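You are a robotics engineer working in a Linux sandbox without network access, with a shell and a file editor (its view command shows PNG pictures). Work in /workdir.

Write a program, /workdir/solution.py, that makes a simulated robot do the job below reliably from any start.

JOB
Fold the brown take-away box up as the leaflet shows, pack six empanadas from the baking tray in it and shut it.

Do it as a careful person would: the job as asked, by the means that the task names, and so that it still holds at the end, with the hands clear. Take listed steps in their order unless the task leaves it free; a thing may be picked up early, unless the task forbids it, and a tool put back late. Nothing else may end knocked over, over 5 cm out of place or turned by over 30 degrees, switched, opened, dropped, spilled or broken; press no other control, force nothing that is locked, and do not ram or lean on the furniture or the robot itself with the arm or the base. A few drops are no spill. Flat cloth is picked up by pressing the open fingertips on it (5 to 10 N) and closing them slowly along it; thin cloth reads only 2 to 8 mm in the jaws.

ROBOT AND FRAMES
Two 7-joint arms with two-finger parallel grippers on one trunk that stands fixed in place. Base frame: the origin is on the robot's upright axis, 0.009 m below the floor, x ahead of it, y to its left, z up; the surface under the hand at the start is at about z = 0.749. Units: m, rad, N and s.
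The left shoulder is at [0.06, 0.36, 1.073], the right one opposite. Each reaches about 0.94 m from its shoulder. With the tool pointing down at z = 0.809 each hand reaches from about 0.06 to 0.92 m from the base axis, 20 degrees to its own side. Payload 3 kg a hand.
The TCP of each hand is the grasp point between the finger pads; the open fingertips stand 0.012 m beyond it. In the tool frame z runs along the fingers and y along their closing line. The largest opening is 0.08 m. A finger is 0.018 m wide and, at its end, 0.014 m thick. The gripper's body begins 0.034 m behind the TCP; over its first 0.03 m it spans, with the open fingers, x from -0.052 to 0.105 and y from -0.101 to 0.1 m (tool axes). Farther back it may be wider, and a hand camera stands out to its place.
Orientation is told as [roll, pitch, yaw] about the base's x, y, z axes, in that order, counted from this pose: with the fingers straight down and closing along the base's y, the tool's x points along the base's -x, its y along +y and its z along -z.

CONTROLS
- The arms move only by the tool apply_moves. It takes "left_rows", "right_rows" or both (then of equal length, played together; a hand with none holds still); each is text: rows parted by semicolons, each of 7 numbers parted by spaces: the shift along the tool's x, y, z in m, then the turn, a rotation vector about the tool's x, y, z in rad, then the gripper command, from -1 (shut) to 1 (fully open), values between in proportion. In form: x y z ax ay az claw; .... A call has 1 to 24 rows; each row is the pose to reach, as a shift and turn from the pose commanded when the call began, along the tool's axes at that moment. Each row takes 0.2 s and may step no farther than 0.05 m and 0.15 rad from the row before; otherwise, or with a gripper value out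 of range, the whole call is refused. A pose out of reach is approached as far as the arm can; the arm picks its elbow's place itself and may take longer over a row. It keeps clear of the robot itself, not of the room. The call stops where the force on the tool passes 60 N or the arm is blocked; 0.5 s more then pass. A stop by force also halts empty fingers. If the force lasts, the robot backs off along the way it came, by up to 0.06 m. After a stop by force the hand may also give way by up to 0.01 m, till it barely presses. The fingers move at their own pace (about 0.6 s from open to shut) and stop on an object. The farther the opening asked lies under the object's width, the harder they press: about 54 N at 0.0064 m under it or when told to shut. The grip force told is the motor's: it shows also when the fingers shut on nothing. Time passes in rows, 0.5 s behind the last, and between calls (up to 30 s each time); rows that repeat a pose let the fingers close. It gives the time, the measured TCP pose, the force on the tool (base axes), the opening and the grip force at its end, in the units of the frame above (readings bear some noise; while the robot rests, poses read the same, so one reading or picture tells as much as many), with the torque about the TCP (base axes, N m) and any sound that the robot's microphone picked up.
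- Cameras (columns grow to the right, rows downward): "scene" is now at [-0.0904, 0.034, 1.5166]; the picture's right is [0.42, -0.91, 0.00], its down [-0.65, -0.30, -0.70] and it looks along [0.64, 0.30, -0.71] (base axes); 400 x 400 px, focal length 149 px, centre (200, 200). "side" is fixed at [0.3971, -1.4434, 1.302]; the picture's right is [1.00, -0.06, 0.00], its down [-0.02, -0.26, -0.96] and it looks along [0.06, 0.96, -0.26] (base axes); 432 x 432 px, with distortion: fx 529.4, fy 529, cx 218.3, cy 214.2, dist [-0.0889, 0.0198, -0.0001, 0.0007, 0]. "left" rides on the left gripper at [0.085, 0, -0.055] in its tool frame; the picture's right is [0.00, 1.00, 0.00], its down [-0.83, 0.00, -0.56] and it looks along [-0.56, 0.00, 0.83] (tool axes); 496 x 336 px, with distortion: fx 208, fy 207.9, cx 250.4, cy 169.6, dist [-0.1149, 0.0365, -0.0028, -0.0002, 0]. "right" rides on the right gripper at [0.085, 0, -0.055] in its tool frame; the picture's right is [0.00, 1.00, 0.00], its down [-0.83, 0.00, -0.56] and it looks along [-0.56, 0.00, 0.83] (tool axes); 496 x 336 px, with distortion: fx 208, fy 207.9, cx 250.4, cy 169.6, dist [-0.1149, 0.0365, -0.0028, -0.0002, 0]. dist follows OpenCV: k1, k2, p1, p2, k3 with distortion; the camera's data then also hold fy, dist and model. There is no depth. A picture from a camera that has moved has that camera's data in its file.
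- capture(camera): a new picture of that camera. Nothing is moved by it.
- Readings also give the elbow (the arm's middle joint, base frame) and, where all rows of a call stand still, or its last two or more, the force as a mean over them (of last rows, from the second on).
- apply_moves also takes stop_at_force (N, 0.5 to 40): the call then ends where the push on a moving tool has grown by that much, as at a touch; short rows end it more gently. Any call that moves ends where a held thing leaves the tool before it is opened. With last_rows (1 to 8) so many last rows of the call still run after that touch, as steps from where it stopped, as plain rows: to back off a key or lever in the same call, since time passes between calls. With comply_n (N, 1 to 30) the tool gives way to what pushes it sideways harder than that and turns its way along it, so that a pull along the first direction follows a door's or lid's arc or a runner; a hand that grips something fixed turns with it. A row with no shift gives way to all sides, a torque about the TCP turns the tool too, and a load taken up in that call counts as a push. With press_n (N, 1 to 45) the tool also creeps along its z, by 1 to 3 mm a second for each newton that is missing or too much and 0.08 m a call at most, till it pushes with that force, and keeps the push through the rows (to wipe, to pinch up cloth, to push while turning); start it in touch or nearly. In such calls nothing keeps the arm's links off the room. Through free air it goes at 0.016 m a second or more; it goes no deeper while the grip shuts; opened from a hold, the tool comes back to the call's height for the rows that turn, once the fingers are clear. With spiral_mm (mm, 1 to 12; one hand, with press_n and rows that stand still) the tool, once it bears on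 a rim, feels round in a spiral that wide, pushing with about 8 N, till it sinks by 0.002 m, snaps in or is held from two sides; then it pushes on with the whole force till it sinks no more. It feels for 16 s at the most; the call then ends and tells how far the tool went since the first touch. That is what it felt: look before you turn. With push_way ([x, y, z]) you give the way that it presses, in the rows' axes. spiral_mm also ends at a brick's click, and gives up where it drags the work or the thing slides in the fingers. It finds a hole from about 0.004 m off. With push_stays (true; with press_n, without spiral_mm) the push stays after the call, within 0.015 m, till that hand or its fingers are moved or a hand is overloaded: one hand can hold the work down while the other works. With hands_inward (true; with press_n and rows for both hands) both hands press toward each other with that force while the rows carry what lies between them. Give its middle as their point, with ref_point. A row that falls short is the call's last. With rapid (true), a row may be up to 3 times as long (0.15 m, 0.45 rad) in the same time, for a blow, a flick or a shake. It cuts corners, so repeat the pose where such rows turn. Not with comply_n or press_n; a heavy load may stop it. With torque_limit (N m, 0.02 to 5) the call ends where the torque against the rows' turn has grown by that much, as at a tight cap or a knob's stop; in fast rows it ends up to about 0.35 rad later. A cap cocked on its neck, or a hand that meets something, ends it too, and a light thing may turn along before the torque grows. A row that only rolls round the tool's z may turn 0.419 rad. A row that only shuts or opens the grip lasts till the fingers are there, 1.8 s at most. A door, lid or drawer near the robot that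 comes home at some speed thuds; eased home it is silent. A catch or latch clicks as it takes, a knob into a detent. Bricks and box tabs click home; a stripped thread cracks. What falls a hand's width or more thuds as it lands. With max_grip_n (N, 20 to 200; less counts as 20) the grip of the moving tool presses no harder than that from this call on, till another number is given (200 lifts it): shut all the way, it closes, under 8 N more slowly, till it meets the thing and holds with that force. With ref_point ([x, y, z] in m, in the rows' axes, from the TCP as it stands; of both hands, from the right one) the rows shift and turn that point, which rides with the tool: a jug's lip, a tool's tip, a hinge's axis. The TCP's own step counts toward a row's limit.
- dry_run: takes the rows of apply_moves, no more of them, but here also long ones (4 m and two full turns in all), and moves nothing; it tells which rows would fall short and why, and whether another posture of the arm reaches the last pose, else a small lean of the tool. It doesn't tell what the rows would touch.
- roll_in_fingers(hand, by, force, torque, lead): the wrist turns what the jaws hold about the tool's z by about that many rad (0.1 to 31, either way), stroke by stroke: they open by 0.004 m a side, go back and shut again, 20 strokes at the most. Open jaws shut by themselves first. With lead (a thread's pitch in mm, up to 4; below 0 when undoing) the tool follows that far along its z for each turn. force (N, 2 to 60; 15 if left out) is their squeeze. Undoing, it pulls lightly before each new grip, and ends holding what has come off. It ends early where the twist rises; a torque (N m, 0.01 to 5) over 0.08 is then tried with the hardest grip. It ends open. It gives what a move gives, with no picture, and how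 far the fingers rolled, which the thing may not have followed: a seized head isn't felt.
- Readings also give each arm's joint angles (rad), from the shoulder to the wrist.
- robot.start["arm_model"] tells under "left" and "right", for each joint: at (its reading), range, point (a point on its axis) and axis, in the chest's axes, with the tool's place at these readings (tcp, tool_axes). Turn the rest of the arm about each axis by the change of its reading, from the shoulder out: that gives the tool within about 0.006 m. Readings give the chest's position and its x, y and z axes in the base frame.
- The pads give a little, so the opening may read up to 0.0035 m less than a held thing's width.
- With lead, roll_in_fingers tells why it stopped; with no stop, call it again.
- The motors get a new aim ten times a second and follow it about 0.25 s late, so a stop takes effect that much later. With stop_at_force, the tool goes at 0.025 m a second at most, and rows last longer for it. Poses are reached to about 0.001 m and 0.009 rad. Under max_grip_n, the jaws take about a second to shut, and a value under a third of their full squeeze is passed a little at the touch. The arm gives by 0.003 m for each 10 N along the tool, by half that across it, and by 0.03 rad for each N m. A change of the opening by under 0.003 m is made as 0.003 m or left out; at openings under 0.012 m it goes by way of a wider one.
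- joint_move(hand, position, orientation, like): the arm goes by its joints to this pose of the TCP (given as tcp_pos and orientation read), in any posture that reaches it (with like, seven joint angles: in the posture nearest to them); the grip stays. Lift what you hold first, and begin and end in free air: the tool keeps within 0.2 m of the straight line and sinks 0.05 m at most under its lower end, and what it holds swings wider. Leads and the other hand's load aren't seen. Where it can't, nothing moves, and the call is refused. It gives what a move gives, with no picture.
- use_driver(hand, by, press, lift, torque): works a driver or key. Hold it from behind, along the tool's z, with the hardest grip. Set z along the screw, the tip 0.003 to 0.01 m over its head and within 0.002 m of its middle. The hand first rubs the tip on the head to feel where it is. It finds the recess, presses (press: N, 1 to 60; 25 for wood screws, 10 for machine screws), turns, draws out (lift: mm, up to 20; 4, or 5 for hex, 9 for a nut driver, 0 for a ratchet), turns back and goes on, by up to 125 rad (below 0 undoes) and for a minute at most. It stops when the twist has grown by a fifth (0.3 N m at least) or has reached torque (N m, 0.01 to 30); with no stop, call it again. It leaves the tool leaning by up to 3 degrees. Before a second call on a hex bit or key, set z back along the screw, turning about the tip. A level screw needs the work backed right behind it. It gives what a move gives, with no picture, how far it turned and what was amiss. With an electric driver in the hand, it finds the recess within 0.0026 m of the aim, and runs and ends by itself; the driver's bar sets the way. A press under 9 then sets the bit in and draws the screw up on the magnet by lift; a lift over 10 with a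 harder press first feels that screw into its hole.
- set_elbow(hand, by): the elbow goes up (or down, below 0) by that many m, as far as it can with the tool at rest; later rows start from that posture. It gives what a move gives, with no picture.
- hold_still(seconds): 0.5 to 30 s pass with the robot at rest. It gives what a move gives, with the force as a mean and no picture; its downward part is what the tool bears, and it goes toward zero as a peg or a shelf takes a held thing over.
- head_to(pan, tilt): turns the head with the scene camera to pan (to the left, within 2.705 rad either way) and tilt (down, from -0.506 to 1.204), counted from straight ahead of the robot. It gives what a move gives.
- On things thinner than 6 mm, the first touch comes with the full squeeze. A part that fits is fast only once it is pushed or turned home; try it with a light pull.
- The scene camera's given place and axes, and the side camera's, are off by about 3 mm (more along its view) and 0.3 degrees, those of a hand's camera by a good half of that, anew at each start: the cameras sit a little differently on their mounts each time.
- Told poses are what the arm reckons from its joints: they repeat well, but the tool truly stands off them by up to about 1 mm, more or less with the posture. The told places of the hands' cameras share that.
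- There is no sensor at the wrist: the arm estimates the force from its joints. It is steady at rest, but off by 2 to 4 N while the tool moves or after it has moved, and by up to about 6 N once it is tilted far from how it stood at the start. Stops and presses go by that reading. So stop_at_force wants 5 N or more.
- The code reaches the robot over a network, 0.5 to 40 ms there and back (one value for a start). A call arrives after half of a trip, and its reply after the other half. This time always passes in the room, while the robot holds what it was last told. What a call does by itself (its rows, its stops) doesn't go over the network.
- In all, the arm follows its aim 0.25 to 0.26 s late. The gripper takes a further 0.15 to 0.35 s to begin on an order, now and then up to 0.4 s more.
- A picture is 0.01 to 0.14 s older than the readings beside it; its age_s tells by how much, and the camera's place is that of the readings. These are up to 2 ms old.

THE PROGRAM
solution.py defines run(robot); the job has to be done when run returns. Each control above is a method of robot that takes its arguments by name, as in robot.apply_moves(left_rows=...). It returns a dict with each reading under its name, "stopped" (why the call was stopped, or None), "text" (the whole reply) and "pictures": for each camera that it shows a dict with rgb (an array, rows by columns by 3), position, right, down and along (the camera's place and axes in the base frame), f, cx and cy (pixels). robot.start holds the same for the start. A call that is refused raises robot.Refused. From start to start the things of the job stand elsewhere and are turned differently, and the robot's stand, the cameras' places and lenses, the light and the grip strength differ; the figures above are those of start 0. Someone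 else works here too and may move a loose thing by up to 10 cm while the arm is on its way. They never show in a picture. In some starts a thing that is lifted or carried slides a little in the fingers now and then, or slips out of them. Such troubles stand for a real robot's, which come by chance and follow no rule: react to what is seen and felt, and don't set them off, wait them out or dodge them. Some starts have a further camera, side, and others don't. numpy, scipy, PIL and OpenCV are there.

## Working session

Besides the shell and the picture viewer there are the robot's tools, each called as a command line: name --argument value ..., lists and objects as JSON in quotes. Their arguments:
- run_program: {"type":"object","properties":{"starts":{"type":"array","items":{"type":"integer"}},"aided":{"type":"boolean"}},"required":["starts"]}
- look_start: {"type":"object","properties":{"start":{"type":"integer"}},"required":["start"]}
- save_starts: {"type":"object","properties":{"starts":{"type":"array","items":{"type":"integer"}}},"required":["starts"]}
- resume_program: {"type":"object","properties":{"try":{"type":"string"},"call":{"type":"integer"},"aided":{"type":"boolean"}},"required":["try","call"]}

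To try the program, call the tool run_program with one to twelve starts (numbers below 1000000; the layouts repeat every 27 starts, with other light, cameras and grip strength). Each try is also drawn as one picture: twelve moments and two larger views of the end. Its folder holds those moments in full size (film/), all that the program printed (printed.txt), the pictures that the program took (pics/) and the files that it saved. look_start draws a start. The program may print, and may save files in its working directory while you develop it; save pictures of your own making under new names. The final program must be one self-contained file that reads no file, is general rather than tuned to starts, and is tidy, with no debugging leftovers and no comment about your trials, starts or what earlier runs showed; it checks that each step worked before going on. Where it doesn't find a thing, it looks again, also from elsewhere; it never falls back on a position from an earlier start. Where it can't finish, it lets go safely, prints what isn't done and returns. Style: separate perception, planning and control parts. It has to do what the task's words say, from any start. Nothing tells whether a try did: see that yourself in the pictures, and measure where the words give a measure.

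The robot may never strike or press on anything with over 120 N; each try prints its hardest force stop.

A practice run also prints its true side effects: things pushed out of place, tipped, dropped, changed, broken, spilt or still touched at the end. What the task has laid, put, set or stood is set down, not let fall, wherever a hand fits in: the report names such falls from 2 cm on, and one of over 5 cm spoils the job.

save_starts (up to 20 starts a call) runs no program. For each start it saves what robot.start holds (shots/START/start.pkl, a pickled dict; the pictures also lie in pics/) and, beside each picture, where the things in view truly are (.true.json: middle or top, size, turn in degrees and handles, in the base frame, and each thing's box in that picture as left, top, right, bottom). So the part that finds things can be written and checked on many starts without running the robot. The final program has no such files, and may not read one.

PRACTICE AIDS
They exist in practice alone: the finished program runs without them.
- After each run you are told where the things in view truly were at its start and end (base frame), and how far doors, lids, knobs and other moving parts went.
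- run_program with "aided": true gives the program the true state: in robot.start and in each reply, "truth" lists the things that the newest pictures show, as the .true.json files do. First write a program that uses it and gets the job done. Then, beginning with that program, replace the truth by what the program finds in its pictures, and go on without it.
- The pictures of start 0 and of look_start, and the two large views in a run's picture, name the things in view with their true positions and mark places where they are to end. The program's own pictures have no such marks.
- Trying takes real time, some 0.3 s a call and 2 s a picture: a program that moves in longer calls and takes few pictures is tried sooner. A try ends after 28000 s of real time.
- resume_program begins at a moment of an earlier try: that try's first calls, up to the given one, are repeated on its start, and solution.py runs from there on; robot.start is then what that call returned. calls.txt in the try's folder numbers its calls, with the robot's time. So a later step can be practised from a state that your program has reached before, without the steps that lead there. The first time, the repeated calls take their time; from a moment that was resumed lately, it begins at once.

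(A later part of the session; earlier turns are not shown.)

```bash
cd /workdir && cat src/s3_planning.py src/s4_arms.py
```

```text
# ======================================================================
# Planning
# ======================================================================

REACH = 0.775       # of the wrist from its shoulder, with a little to spare
WRIST = 0.207       # the wrist behind the TCP
HOLD_Y = 0.185      # where a hand holds the blank down, on the lid or the front wall

# What a step needs round the box, as points of the box's frame: table under the fingers,
# room for the hand's body, and places to reach with the front (1) or back (-1) hand or either (0).
Needs = namedtuple('Needs', 'table body reach')


def step_needs():
    needs = {
        'top': Needs([(0, 0.245)], [(0.03, 0.29), (-0.03, 0.29)], [(0, 0.05, 1)]),
        'front': Needs([(0, -HOLD_Y)], [(0.03, 0.29), (-0.03, 0.29)], [(0, 0.05, 1), (0, -HOLD_Y, -1)]),
        'flap': Needs([(0, -0.43)], [(0, -0.47)], [(0, -0.25, -1), (0, -0.37, -1)]),
        'pack': Needs([], [], [(0.048, -0.05, 1), (-0.048, -0.05, 1)]),
        'lid': Needs([(0, -0.36)], [(0.19, 0), (-0.19, 0), (0.11, -0.5), (-0.11, -0.5)],
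                     [(0, 0.08, -1), (0, -0.52, -1), (0, 0.2, 1)]),
    }
    for sx in (-1, 1):
        needs['side', sx] = Needs([(sx * 0.18, 0)], [(sx * 0.212, 0.03), (sx * 0.212, -0.03)], [(sx * 0.125, 0, 0)])
        needs['wing', sx] = Needs([(sx * 0.168, -0.275)], [(sx * 0.2, -0.245), (sx * 0.2, -0.305)],
                                  [(sx * 0.112, -0.275, -1)])
    for sy in (-1, 1):
        needs['ears', sy] = Needs([(0, -sy * HOLD_Y)], [(0.185, sy * 0.15), (-0.185, sy * 0.15)], [
            (0, -sy * HOLD_Y, -sy), *((sx * x, sy * y, sy) for sx in (-1, 1) for x, y in ((0.095, 0.15), (0.105, 0.075)))])
    return needs


NEEDS = step_needs()


class Planner:
    """Chooses the hand for each step and the place on the table where the box is worked on."""

    def __init__(self, start, box):
        chest, axes = np.array(start['chest position']), np.array(start['chest axes'])
        self.shoulders = {hand: chest + np.array(start['arm_model'][hand]['point'][0]) @ axes for hand in HANDS}
        front = 'left' if box.axes[1, 1] > 0 else 'right'
        self.hand_at = {1: front, -1: OTHER[front]}
        self.room = None

    def stretch(self, hand, points):
        return np.linalg.norm(np.asarray(points)[..., :2] - self.shoulders[hand][:2], axis=-1)

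    def nearer_hand(self, point):
        return min(HANDS, key=lambda hand: self.stretch(hand, point))

    def wrist_yaw(self, hand, point, yaw):
        """A yaw, counted in whole turns so that it lies nearest to the middle of the wrist's range."""
        middle = heading(point - self.shoulders[hand]) + (45 if hand == 'right' else -45)
        return middle + wrap(yaw - middle), abs(wrap(yaw - middle))

    def survey_pose(self, hand, box, least_stretch):
        """A pose from which a hand's camera overlooks its end of the box and the table's edge."""
        yaw = heading(box.origin)
        spot = box.origin + about_z(yaw) @ vec(-0.24, 0.17 if hand == 'left' else -0.23, 0.31)
        out = (spot - self.shoulders[hand]) * (1, 1, 0)
        return Pose(spot + out * max(0.0, least_stretch / np.linalg.norm(out) - 1), about_z(yaw) @ DOWN, OPEN)

    def rest_pose(self, hand, box):
        """A pose out of the other arm's way and clear of the wall."""
        outward = 1 if hand == 'left' else -1
        for angle in range(25, -61, -5):
            spot = self.shoulders[hand] + about_z(outward * angle) @ vec(0.44, 0, 0)
            if self.room.from_wall(spot) > 0.19:
                break
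        return Pose(vec(*spot[:2], box['z'] + 0.27), about_z(outward * (angle - 40)) @ DOWN, OPEN)

    def shortfall(self, step, places, spare):
        """By how much the needs of a step are missed with the box at each of places (x, y, yaw)."""
        def at(x, y):
            c, s = cos(places[:, 2]), sin(places[:, 2])
            return places[:, :2] + np.stack([c * x - s * y, s * x + c * y], 1)

        room, needs = self.room, NEEDS[step]
        margins = []
        for point in needs.table:
            margins += [room.on_table(at(*point)), room.from_tray(at(*point)), room.from_tall(at(*point))]
        margins += [room.from_tall(at(*point)) for point in needs.body]
        for x, y, end in needs.reach:
            hands = [self.hand_at[end]] if end else HANDS
            margins.append(REACH - np.min([self.stretch(hand, at(x, y)) for hand in hands], 0))
        return np.maximum(spare - np.array(margins), 0).sum(0)

    def crowding(self, box, places):
        """How far the box, as it is folded now, would run into things or off the table at each place."""
        outline = cv2.convexHull(box.from_base(np.vstack([p for p, _ in rims(box).values()]))[:, :2].astype(np.float32))
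        worst = np.zeros(len(places))
        c, s = cos(places[:, 2]), sin(places[:, 2])
        for x, y in along_outline(cv2.approxPolyDP(outline, 0.003, True)[:, 0], 0.04):
            point = places[:, :2] + np.stack([c * x - s * y, s * x + c * y], 1)
            worst = np.max([worst, 0.008 - self.room.from_tray(point), 0.008 - self.room.from_tall(point),
                            -0.09 - self.room.on_table(point)], 0)
        return np.maximum(worst, 0.11 - self.room.on_table(places))

    def work_place(self, box, steps):
        """Where to slide the box for the first of the steps that are left, or None if it can stay."""
        now = vec(box['x'], box['y'], box['yaw'])
        if self.shortfall(steps[0], now[None], 0.004)[0] == 0:
            return None
        best = now
        for shift, angle in ((0.02, 4.0), (0.004, 1.0)):
            counts = np.mgrid[-9:10, -9:10, -10:11].reshape(3, -1).T
            places = best + counts * (shift, shift, angle)
            cost = (20 * self.crowding(box, places) + 10 * self.shortfall(steps[0], places, 0.012)
                    + sum(self.shortfall(step, places, 0.016) for step in steps)
                    + 0.1 * np.linalg.norm((places - now) * (1, 1, 0.004), axis=1))
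            best = places[np.argmin(cost)]
        if np.linalg.norm((best - now) * (1, 1, 0.004)) < 0.008:
            return None
        return box.changed(dict(zip(('x', 'y', 'yaw'), best)))


PORTION = 6
BACK_ROW, MIDDLE_ROW, FRONT_ROW = -0.048, -0.005, 0.042     # where empanadas are set down, y of the box's frame
PLAY = 0.0073       # by which the jaws stand wider than an empanada that they are lowered round


def finger_room(pastries, middle, yaw, width):
    """How far the fingertips at this opening stay from the empanadas."""
    spots = [(x, side * (width / 2 + y), 0) for side in (-1, 1)
             for x in (-HALF_FINGER, 0, HALF_FINGER) for y in (0, FINGER)]
    return min((from_pastry(pastry, middle + spots @ about_z(yaw).T).min() for pastry in pastries), default=1.0)


def way_in(pastry, seen):
    """The least shift along an empanada at which the fingers go down clear of its neighbours."""
    others = [other for other in seen if other is not pastry]
    shifts = [about_z(pastry.yaw) @ vec(side * shift, 0, 0) for shift in np.arange(0, 0.055, 0.01) for side in (-1, 1)]
    return max(shifts, key=lambda shift: min(0.002, finger_room(
        others, pastry.middle + shift, pastry.yaw, pastry.width + PLAY)))


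def next_slot(packed, length):
    """Where the next empanada goes, given those in the box: two columns of three, the middle one last."""
    for sx in (1, -1):
        rows = [pastry.middle[1] for pastry in packed if pastry.middle[0] * sx > 0]
        if len(rows) < PORTION / 2:
            break
    y = max((BACK_ROW, FRONT_ROW, MIDDLE_ROW), key=lambda slot: min((abs(slot - row) for row in rows), default=0))
    return vec(sx * min(length / 2 + 0.003, 0.097 - length / 2), y, 0)


# ======================================================================
# Control: the arms
# ======================================================================

HOVER = 0.15    # height of the TCP over the table at which a hand travels and looks


class Arms:
    """Moves the hands through poses of the base frame and keeps the last readings."""

    def __init__(self, robot):
        self.robot = robot
        self.readings = robot.start
        self.clicks = 0
        self.aim = {hand: self.pose(hand) for hand in HANDS}
        self.idle_force = {hand: np.zeros(3) for hand in HANDS}

    def pose(self, hand):
        axes = Rotation.from_euler('xyz', self.readings[hand + '_orientation']).as_matrix() @ DOWN
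        return Pose(np.array(self.readings[hand + '_tcp_pos']), axes, self.readings[hand + '_width'])

    def force(self, hand):
        return np.array(self.readings[hand + '_wrist_force']) - self.idle_force[hand]

    def grip(self, hand):
        return self.readings[hand + '_grip_force']

    def aim_here(self, hand):
        self.aim[hand] = self.pose(hand)._replace(width=self.aim[hand].width)

    def settle(self, hand):
        """In free air: counts further moves from the measured pose, and forces from the present one."""
        self.aim_here(hand)
        self.idle_force[hand] += self.force(hand)

    def raise_elbow(self, hand):
        """Untwists the upper arm, which else swings the elbow out when the hand is drawn back."""
        for _ in range(3):
            if abs(self.readings[hand + '_joint angles'][2]) > 0.3:
                self.take(self.robot.set_elbow(hand=hand, by=0.15))

    def wait(self, seconds):
        self.take(self.robot.hold_still(seconds=seconds))

    def take(self, reply):
        self.readings = reply
        self.clicks += sum(line.count('click') for line in reply['text'].splitlines() if 'heard' in line)

    def rows_through(self, hand, poses, step, swing):
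        rows, last = [], self.aim[hand]
        for pose in poses:
            pose = Pose(*(old if new is None else new for old, new in zip(last, pose)))
            shift, twist = pose.pos - last.pos, Rotation.from_matrix(last.axes.T @ pose.axes).as_rotvec()
            count = max(1, int(max(np.linalg.norm(shift) / step, np.linalg.norm(twist) / swing) + 0.99))
            rows += [Pose(last.pos + shift * k / count,
                          last.axes @ Rotation.from_rotvec(twist * k / count).as_matrix(), pose.width)
                     for k in range(1, count + 1)]
            last = pose
        return rows

    def move(self, hand, poses, step=0.045, swing=0.14, **options):
        """Goes through the poses; it gives False where stop_at_force ended the move early."""
        return self.move_together({hand: poses}, step, swing, **options)

    def rows_text(self, hand, rows):
        aim = self.aim[hand]
        return ';'.join(' '.join('%.5f' % value for value in (
            *(row.pos - aim.pos) @ aim.axes, *Rotation.from_matrix(aim.axes.T @ row.axes).as_rotvec(),
            np.clip(2 * row.width / OPEN - 1, -1, 1))) for row in rows)

    def move_together(self, paths, step=0.045, swing=0.14, **options):
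        while any(paths.values()):
            paths = {hand: self.rows_through(hand, poses, step, swing) for hand, poses in paths.items()}
            count = min(24, max(map(len, paths.values())))
            batches = {hand: (rows + (rows[-1:] or [self.aim[hand]]) * count)[:count] for hand, rows in paths.items()}
            texts = {hand + '_rows': self.rows_text(hand, rows) for hand, rows in batches.items()}
            self.take(self.robot.apply_moves(**texts, **options))
            stopped = self.readings['stopped'] or ''
            if 'out of reach' in self.readings['text']:
                stopped = 'a hand fell short of its aim'
            for hand, rows in batches.items():
                self.aim[hand] = rows[-1]
                if stopped:
                    self.aim_here(hand)
            if 'as much as was asked' in stopped:
                return False
            if 'left the tool' in stopped:
                row = re.search(r'row (\d+)', stopped)
                count = max(0, int(row.group(1)) - 1) if row else 0
            elif stopped:
                raise Trouble(stopped)
            paths = {hand: rows[count:] for hand, rows in paths.items()}
        return True


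class Bench:
    """The robot at the table: what it knows of the box, and moves in the box's frame."""

    def __init__(self, robot):
        self.robot = robot
        self.arms = Arms(robot)
        self.eyes = Eyes(robot, self.arms)
        self.box = self.planner = None
        self.resting = set()
        self.steps_left = []

    def survey(self):
        """Finds the blank, the table's height and edges, the tray and what else stands about."""
        for _ in range(3):
            first = [self.eyes.view(camera) for camera in (*HANDS, 'scene')]
            self.box = find_blank(first, TABLE_GUESS)
            self.planner = Planner(self.robot.start, self.box)
            for hand in ('right', 'left'):
                self.travel(hand, self.planner.survey_pose(hand, self.box, 0.33))
            views = [self.eyes.view(hand) for hand in HANDS]
            self.box, agreement = fit_box(find_blank(views, TABLE_GUESS), views,
                                          {**POSE_SPREADS, 'z': 0.02, 'scale': 0.02})
            if abs(self.box['scale'] - 1) < 0.015:    # too little to be told from a change of height
                self.box, agreement = fit_box(self.box.changed({'scale': 1.0}), views, {**POSE_SPREADS, 'z': 0.02})
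            if agreement > AGREED:
                self.planner.room = Room(views + [view for view in first[:2] if likeness(self.box, [view]) >= 0],
                                         self.box)
                return
        raise Trouble('the flat box is not found')

    def look(self, hands, unsure=None, earlier=()):
        """Finds the box afresh from where the hands are, or else from over the table's edge."""
        box, agreement = track_box(self.box, [*earlier, *map(self.eyes.view, hands)], unsure or {})
        if agreement >= AGREED:
            self.box = box
            return
        here = self.arms.aim[hands[0]]
        self.look_around(hands[:1], unsure)
        self.travel(hands[0], here)

    def look_around(self, hands=HANDS, unsure=None):
        """Takes hands back to where they overlook the table and finds the box from there."""
        for hand in hands:
            self.travel(hand, self.planner.survey_pose(hand, self.box, 0.42))
        box, agreement = track_box(self.box, [self.eyes.view(hand) for hand in HANDS], unsure or {})
        if agreement < AGREED - 0.15:
            raise Trouble('the box is lost from sight')
        self.box = box

    def in_base(self, pose):
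        return Pose(None if pose.pos is None else self.box.to_base(pose.pos),
                    None if pose.axes is None else self.box.axes @ pose.axes, pose.width)

    def in_box(self, pose):
        return Pose(self.box.from_base(pose.pos), self.box.axes.T @ pose.axes, pose.width)

    def go(self, hand, *poses, **options):
        return self.arms.move(hand, [self.in_base(pose) for pose in poses], **options)

    def go_together(self, paths, **options):
        self.arms.move_together({hand: list(map(self.in_base, poses)) for hand, poses in paths.items()}, **options)

    def upright(self, hand, point, yaw):
        """Axes in the box's frame with the fingers down at this yaw, or half a turn on if that is easier."""
        place = self.box.to_base(point)
        return about_z(min(yaw, yaw + 180, key=lambda option: self.planner.wrist_yaw(
            hand, place, option + self.box['yaw'])[1])) @ DOWN

    def travel(self, hand, goal, **options):
        """Rises, then crosses to a pose of the base frame in free air, turning the wrist the way it can."""
        self.resting.discard(hand)
        here = self.arms.aim[hand]
        top = vec(*here.pos[:2], max(here.pos[2], min(goal.pos[2], self.box['z'] + HOVER)))
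        yaws = [self.planner.wrist_yaw(hand, pose.pos, heading(pose.axes[:, 1]) - 90)[0] for pose in (here, goal)]
        poses = [Pose(top), goal]
        if abs(yaws[1] - yaws[0]) > 120:
            poses.insert(1, Pose((top + goal.pos) / 2, about_z(np.mean(yaws)) @ DOWN))
        self.arms.move(hand, poses, **options)
        self.arms.raise_elbow(hand)
        self.arms.settle(hand)

    def hover(self, hand, point, axes, width=OPEN, height=HOVER):
        self.travel(hand, self.in_base(Pose(vec(*point[:2], height), axes, width)))

    def rest(self, hand):
        if hand not in self.resting:
            self.travel(hand, self.planner.rest_pose(hand, self.box))
            self.resting.add(hand)

    def let_go(self, hand, width=OPEN):
        """Takes the load off a hand, opens it and lifts it clear."""
        here = self.arms.pose(hand)
        eased = here.pos + (0, 0, 0.003)
        top = vec(*here.pos[:2], max(eased[2], self.box['z'] + HOVER))
        self.arms.move(hand, [Pose(eased, here.axes)] * 3 + [Pose(width=width)] * 5 + [Pose(top)], 0.02)
        self.arms.settle(hand)
```

```bash
cd /workdir && cat src/s5_fold.py
```

```text
# ======================================================================
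# Control: folding
# ======================================================================

GIVE = 2300.0   # newtons with which a hand presses for each metre that its aim lies deeper


def fingertips_at(point, axes, width=None):
    return Pose(np.asarray(point, float) - axes[:, 2] * TIP, axes, width)


def hold_down(bench, hand, y, force):
    """Presses the open fingertips on the flat card at y, the hand's camera toward the box's floor."""
    axes = about_z(-90 * np.sign(y)) @ DOWN
    bench.hover(hand, (0, y), axes)
    bench.look([hand])
    bench.go(hand, Pose(vec(0, y, HOVER), axes), fingertips_at((0, y, CARD + 0.007), axes), step=0.03)
    bench.go(hand, fingertips_at((0, y, CARD - force / GIVE), axes), step=0.003)


def pinch(bench, hand):
    """Shuts the jaws gently on a piece of card, and checks that it is between them."""
    bench.go(hand, Pose(width=0.0), max_grip_n=20)
    if not 0.001 < bench.arms.pose(hand).width < 0.012:
        raise Trouble('the jaws missed the card')


def slide_box(bench, goal):
    """Takes the box by a side that stands up and slides it over the table."""
    planner = bench.planner
    spots = [vec(sx * (SIDE_X + 0.04 * cos(bench.box['side', sx])), 0, 0.028)
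             for sx in (-1, 1) if bench.box['side', sx] > 60]
    hand, spot = min(((hand, spot) for hand in HANDS for spot in spots), key=lambda option: max(
        planner.stretch(option[0], box.to_base(option[1])) for box in (bench.box, goal)))
    axes = bench.upright(hand, spot, 90)
    bench.rest(OTHER[hand])
    bench.hover(hand, spot, axes)
    bench.look([hand])
    bench.go(hand, Pose(vec(*spot[:2], HOVER), axes, 0.05), fingertips_at(spot, axes), step=0.03)
    pinch(bench, hand)
    bench.box = bench.box.changed({name: goal[name] for name in POSE_SPREADS})
    bench.go(hand, fingertips_at(spot, axes), step=0.008, swing=0.03)
    bench.go(hand, Pose(width=OPEN))
    bench.hover(hand, spot, axes)
    bench.look([hand])


def make_room(bench):
    """Slides the box where the next step needs it, once there is a side to take it by; tells whether it did."""
    goal = max(bench.box['side', sx] for sx in (-1, 1)) > 60 and bench.planner.work_place(bench.box, bench.steps_left)
    if goal:
        slide_box(bench, goal)
    return bool(goal)


class Crease:
    """Folds a flap up between the jaws of one hand.

    The inner finger stands on the card beside the crease and the hand rocks about it,
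    while the outer finger lifts the flap's edge and then pushes the flap over.
    """

    def __init__(self, bench, name, length):
        self.bench, self.arms, self.name, self.length = bench, bench.arms, name, length
        self.hinge = vec(*PANELS[name].hinge, CARD)
        self.outward = vec(*PANELS[name].outward, 0)
        self.hand = bench.planner.nearer_hand(bench.box.to_base(self.hinge))
        self.upright = bench.upright(self.hand, self.hinge, heading(self.outward) + 90)
        self.inner = np.sign(self.upright[:, 1] @ -self.outward)
        self.pivot = self.tilt = self.depth = 0.0
        self.width = OPEN

    def pose(self, lift=None):
        axes = turn(np.cross(self.outward, (0, 0, 1)), self.tilt) @ self.upright
        corner = self.hinge - self.outward * self.pivot + (0, 0, -self.depth if lift is None else lift)
        return Pose(corner - axes @ vec(0, self.inner * (self.width / 2 + FINGER), TIP), axes, self.width)

    def measured_tilt(self):
        return np.degrees(np.arcsin(-self.inner * self.arms.pose(self.hand).axes[2, 1]))

    def keep_pressing(self, force):
        self.depth += np.clip((force - self.arms.force(self.hand)[2]) * 0.0002, -0.0015, 0.002)

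    def angle(self):
        """Looks from both sides at how far the flap stands up."""
        bench = self.bench
        bench.rest(OTHER[self.hand])
        bench.hover(self.hand, self.hinge - 0.08 * self.outward, self.upright)
        inside = bench.eyes.view(self.hand)
        bench.hover(self.hand, self.hinge + 0.01 * self.outward, self.upright)
        bench.look([self.hand], {self.name: (0, 110)}, [inside])
        return max(bench.box[self.name], 0.0)

    def stand(self, force):
        self.width, self.depth = OPEN - 0.001, force / GIVE
        self.bench.go(self.hand, self.pose(HOVER - TIP), self.pose(0.06), self.pose(0.006), step=0.03, max_grip_n=200)
        self.bench.go(self.hand, self.pose(), step=0.003)

    def jog(self, change=-0.0021):
        self.width = min(self.arms.pose(self.hand).width + change, OPEN)
        self.bench.go(self.hand, *[self.pose()] * 3)

    def leave(self):
        pos, axes, width = self.pose(0.002)
        self.bench.go(self.hand, *[Pose(pos, axes, width)] * 3, *[Pose(pos + (0, 0, 0.002), axes, OPEN)] * 3,
                      Pose(pos + (0, 0, 0.01) + self.outward * 0.01), Pose(pos + (0, 0, 0.08) + self.outward * 0.02))

    def stand_on_both_fingers(self, force):
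        """Rocks the hand till the inner finger bears most of the load with the outer one still on the table."""
        level = self.measured_tilt()
        for lean in (1.5,) + (0.5,) * 7:
            self.tilt += lean
            self.keep_pressing(force)
            self.bench.go(self.hand, self.pose())
            if self.measured_tilt() - level > 0.2:
                break
        self.tilt -= self.measured_tilt() - level + 0.7
        self.bench.go(self.hand, self.pose())

    def grip_edge(self):
        """Takes the edge lightly; a hard squeeze would shoot the blank out from under the inner finger."""
        for ease in (0.004, 0.005, 0):
            for _ in range(8):
                self.jog()
                if self.arms.grip(self.hand) > 4:
                    break
            if self.arms.grip(self.hand) < 13.5 or not ease:
                return
            self.jog(ease)

    def lift_edge(self, angle):
        """Squeezes the flap's edge against the outer pad and rocks the hand, so that the edge comes along."""
        bench, hand, force = self.bench, self.hand, 30.0
        flat = self.length * sin(angle) < 0.005
        self.pivot = OPEN - 0.005 - self.length * cos(angle) + FINGER
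        self.tilt = -2.0 if flat else 2.0
        self.stand(force - 4)
        if flat:
            self.stand_on_both_fingers(force)
        self.grip_edge()
        while self.tilt < 33 and self.arms.grip(hand) > 2:
            self.tilt += 3
            self.keep_pressing(force)
            bench.go(hand, self.pose(), swing=0.02)
            for _ in range(2):
                if self.arms.grip(hand) < 3 + 0.3 * self.tilt:
                    self.jog()
        if self.arms.grip(hand) > 2:
            self.arms.wait(3)
        self.leave()

    def push_over(self, angle, farthest):
        """Shuts the jaws round the raised flap till it leans in by so much that it springs back upright."""
        bench, hand, length, force = self.bench, self.hand, self.length, 28.0

        def least_tilt(fold):
            """The tilt that keeps the flap's edge between the outer pad and the hand's body."""
            return np.clip(np.degrees(np.arcsin((length * sin(min(fold, 90)) - 0.029) / 0.075)), 0, 20)

        self.tilt = least_tilt(angle)
        self.pivot = min(0.05 + FINGER, (OPEN - 0.006 + FINGER - length * cos(angle - self.tilt)) / cos(self.tilt))
        self.stand(force)
        path, width = [], self.width
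        for fold in np.arange(angle, farthest + 0.01, 0.5):
            tilt = np.clip(0.6 * (fold - 70), least_tilt(fold), 25)
            on_pad = (self.pivot * sin(tilt) + (PAD if fold - tilt < 90 else 0.001)) / sin(fold - tilt)
            wanted = (self.pivot * cos(tilt) + min(length, on_pad) * cos(fold - tilt)
                      + (on_pad < length) * CARD / 2 / sin(fold - tilt) - FINGER - 0.001)
            while width - wanted > (0.0036 if fold < farthest - 0.5 else 0.0015):
                width -= 0.0036
                path.append((tilt, width, fold))
        for k in range(0, len(path), 3):
            bench.go(hand, *[self.pose() for self.tilt, self.width, _ in path[k:k + 3] for _ in range(2)])
            self.keep_pressing(force)
        self.arms.wait(5)
        self.depth /= 2
        bench.go(hand, *[self.pose() for self.tilt, self.width, _ in
                         [point for point in reversed(path) if point[2] > 0.68 * (farthest - 13) - 10]])
        self.leave()

    def fold(self, enough, farthest):
        """Works on the flap till it stays up by at least enough."""
        for _ in range(10):
            angle = self.angle()
            if angle >= enough:
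                return
            if make_room(self.bench):
                continue
            try:
                if self.length * sin(angle) < 0.023:
                    self.lift_edge(angle)
                else:
                    self.push_over(angle, farthest)
                    farthest = min(farthest + 4, 165)
            except Trouble:
                self.bench.let_go(self.hand)
        raise Trouble('a flap does not stay up')


def fold_ear(bench, hand, sx, sy):
    """Turns an ear in round the end of its side, and squeezes the two together so that it stays."""
    axes = about_z(-90 * sy) @ DOWN

    def at(outer, beyond, width=0.079, z=0.025):
        """The outer finger so far inside the side's crease, both so far beyond the side's end."""
        return fingertips_at((sx * (SIDE_X - outer - width / 2), sy * (EAR_Y + beyond), z), axes, width)

    astride = at(-0.028, 0.045, z=0.014)
    bench.hover(hand, astride.pos, axes)
    bench.look([hand])
    bench.go(hand, Pose(vec(*astride.pos[:2], HOVER), axes), astride, step=0.03, max_grip_n=200)
    bench.go(hand, at(0, 0.045, z=0.014), at(0.022, 0.035, z=0.016), *[at(0.036, 0.01, z=0.018)] * 6, step=0.006)
    bench.go(hand, at(0.036, 0.062), at(-0.02, 0.062, 0.052), step=0.02)
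    bench.go(hand, at(-0.02, 0.012, 0.052), at(-0.02, 0.008, 0.046), at(-0.02, -0.028, 0.046),
             *[at(-0.011, -0.028, 0.034)] * 2, *[at(-0.003, -0.028, 0.0223)] * 22, step=0.006)
    bench.go(hand, *[at(-0.016, -0.028, 0.042)] * 3, at(-0.016, 0.022, 0.042), step=0.006)
    bench.go(hand, at(-0.016, 0.022, 0.042, HOVER - TIP))


def fold_ears(bench, sy):
    """Folds both ears of one end in while the other hand holds the blank."""
    hand, holder = bench.planner.hand_at[sy], bench.planner.hand_at[-sy]
    bench.hover(hand, (0, sy * HOLD_Y), about_z(-90 * sy) @ DOWN)
    hold_down(bench, holder, -sy * HOLD_Y, 26.0)
    for sx in (-1, 1):
        if bench.box['ear', sx, sy] < 60:
            fold_ear(bench, hand, sx, sy)
            bench.box = bench.box.changed({('ear', sx, sy): 89.0})
    bench.hover(hand, (0, sy * HOLD_Y), about_z(-90 * sy) @ DOWN)
    bench.look([hand], {('ear', sx, sy): (0, 120) for sx in (-1, 1)})
    bench.let_go(holder)
    if min(bench.box['ear', sx, sy] for sx in (-1, 1)) < 60:
        raise Trouble('an ear does not stay in')


def raise_front_wall(bench, hand, upright):
    """Takes the upturned inner wall and swings the front wall up with it."""
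    def at(angle, width, radius=0.055):
        axes = about_x(0.15 * angle) @ upright
        crease = vec(0, FRONT_Y + radius * cos(angle), CARD / 2 + radius * sin(angle))
        return Pose(crease - axes[:, 2] * 0.034, axes, width)

    flat = at(0, 0.07, INNER_Y - FRONT_Y)
    bench.hover(hand, flat.pos, upright)
    bench.look([hand])
    bench.go(hand, Pose(vec(*flat.pos[:2], HOVER), upright), flat, step=0.03)
    pinch(bench, hand)
    bench.go(hand, *[at(angle, 0) for angle in (*range(10, 81, 10), 88)], step=0.008)
    bench.arms.wait(4)
    eased = at(50, 0.04, 0.057)
    bench.go(hand, at(70, 0, 0.057), eased._replace(width=0), step=0.008)
    bench.go(hand, eased)
    bench.go(hand, Pose(eased.pos - eased.axes[:, 2] * 0.05), step=0.02)


def astride_front_wall(upright, y, z, lean, width):
    """The pose with the tip of the outer pad at y, z and the hand leaning out by lean."""
    axes = about_x(-lean) @ upright
    return Pose(vec(0, y, z) - axes @ vec(0, np.sign(upright[1, 1]) * width / 2, TIP), axes, width)


def roll_inner_wall(bench, hand, upright):
    """The outer finger keeps the front wall up while the inner one rolls the inner wall over the ears."""
    def at(z, lean, width, y=0.108):
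        return astride_front_wall(upright, y, z, lean, width)

    bench.go(hand, at(0.135, 0, 0.042, 0.21), at(0.045, 35, 0.042, 0.21), step=0.03, max_grip_n=200)
    bench.go(hand, at(0.045, 35, 0.042), step=0.006)
    stages = ((0.047, 25, 0.032), (0.042, 12, 0.032), (0.035, 4, 0.032), (0.029, 0, 0.028),
              (0.023, 0, 0.024), (0.018, 0, 0.024), (0.013, 0, 0.024))
    for (z, lean, _), stage in zip(stages, stages[1:]):
        for ease in (0.0, 0.004, 0.008):    # easing off frees ears that are caught under the wall
            bench.go(hand, *[at(z + ease, lean, stage[2])] * 5, at(*stage), step=0.002, swing=0.06)
            if bench.arms.force(hand)[2] < 22:
                break


def latch_inner_wall(bench, hand, upright):
    """Nips the inner wall flat, then presses its top down with the hand's body while the jaws guide the tabs."""
    arms = bench.arms

    def at(top, width):
        return fingertips_at((0, EAR_Y, top - BODY), upright, width)

    heard = arms.clicks
    for guide in (0.0068, 0.0060, 0.0074, 0.0052):
        for _ in range(6):
            bench.go(hand, *[at(0.06, 0)] * 16, step=0.003, max_grip_n=200)
            width = arms.pose(hand).width
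            bench.go(hand, *[at(0.06, width + 0.004)] * 7)
            if width < 0.009:
                break
        top = 0.058
        bench.go(hand, *[at(top, guide)] * 14)
        for force in (20, 32, 42, 48, 48):
            top -= np.clip((force - arms.force(hand)[2]) / GIVE, -0.004, 0.008)
            bench.go(hand, *[at(top, guide)] * 4, step=0.002)
            if arms.clicks >= heard + 2 and force > 20:
                break
        bench.go(hand, at(0.057, guide), step=0.004)
        if arms.clicks >= heard + 2:
            return
    raise Trouble('the tabs of the front wall did not click home')


def close_front_wall(bench):
    """Rolls the inner wall over the ears and locks its tabs while the other hand holds the blank."""
    hand, holder = bench.planner.hand_at[1], bench.planner.hand_at[-1]
    upright = bench.upright(hand, vec(0, FRONT_Y, 0), 0)
    bench.hover(hand, (0, HOLD_Y), upright)
    hold_down(bench, holder, -HOLD_Y, 26.0)
    if bench.box['front'] < 25:
        raise_front_wall(bench, hand, upright)
    bench.box = bench.box.changed({'front': 50.0, 'top': 50.0, 'inner': 55.0})
    roll_inner_wall(bench, hand, upright)
    latch_inner_wall(bench, hand, upright)
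    bench.box = bench.box.changed({'front': 90.0, 'top': 88.0, 'inner': 92.0, ('side', -1): 89.0, ('side', 1): 89.0})
    bench.let_go(hand)
    bench.let_go(holder)
    bench.look([hand], {'front': (0, 100)})
    if bench.box['front'] < 75:
        raise Trouble('the front wall does not stay up')
```

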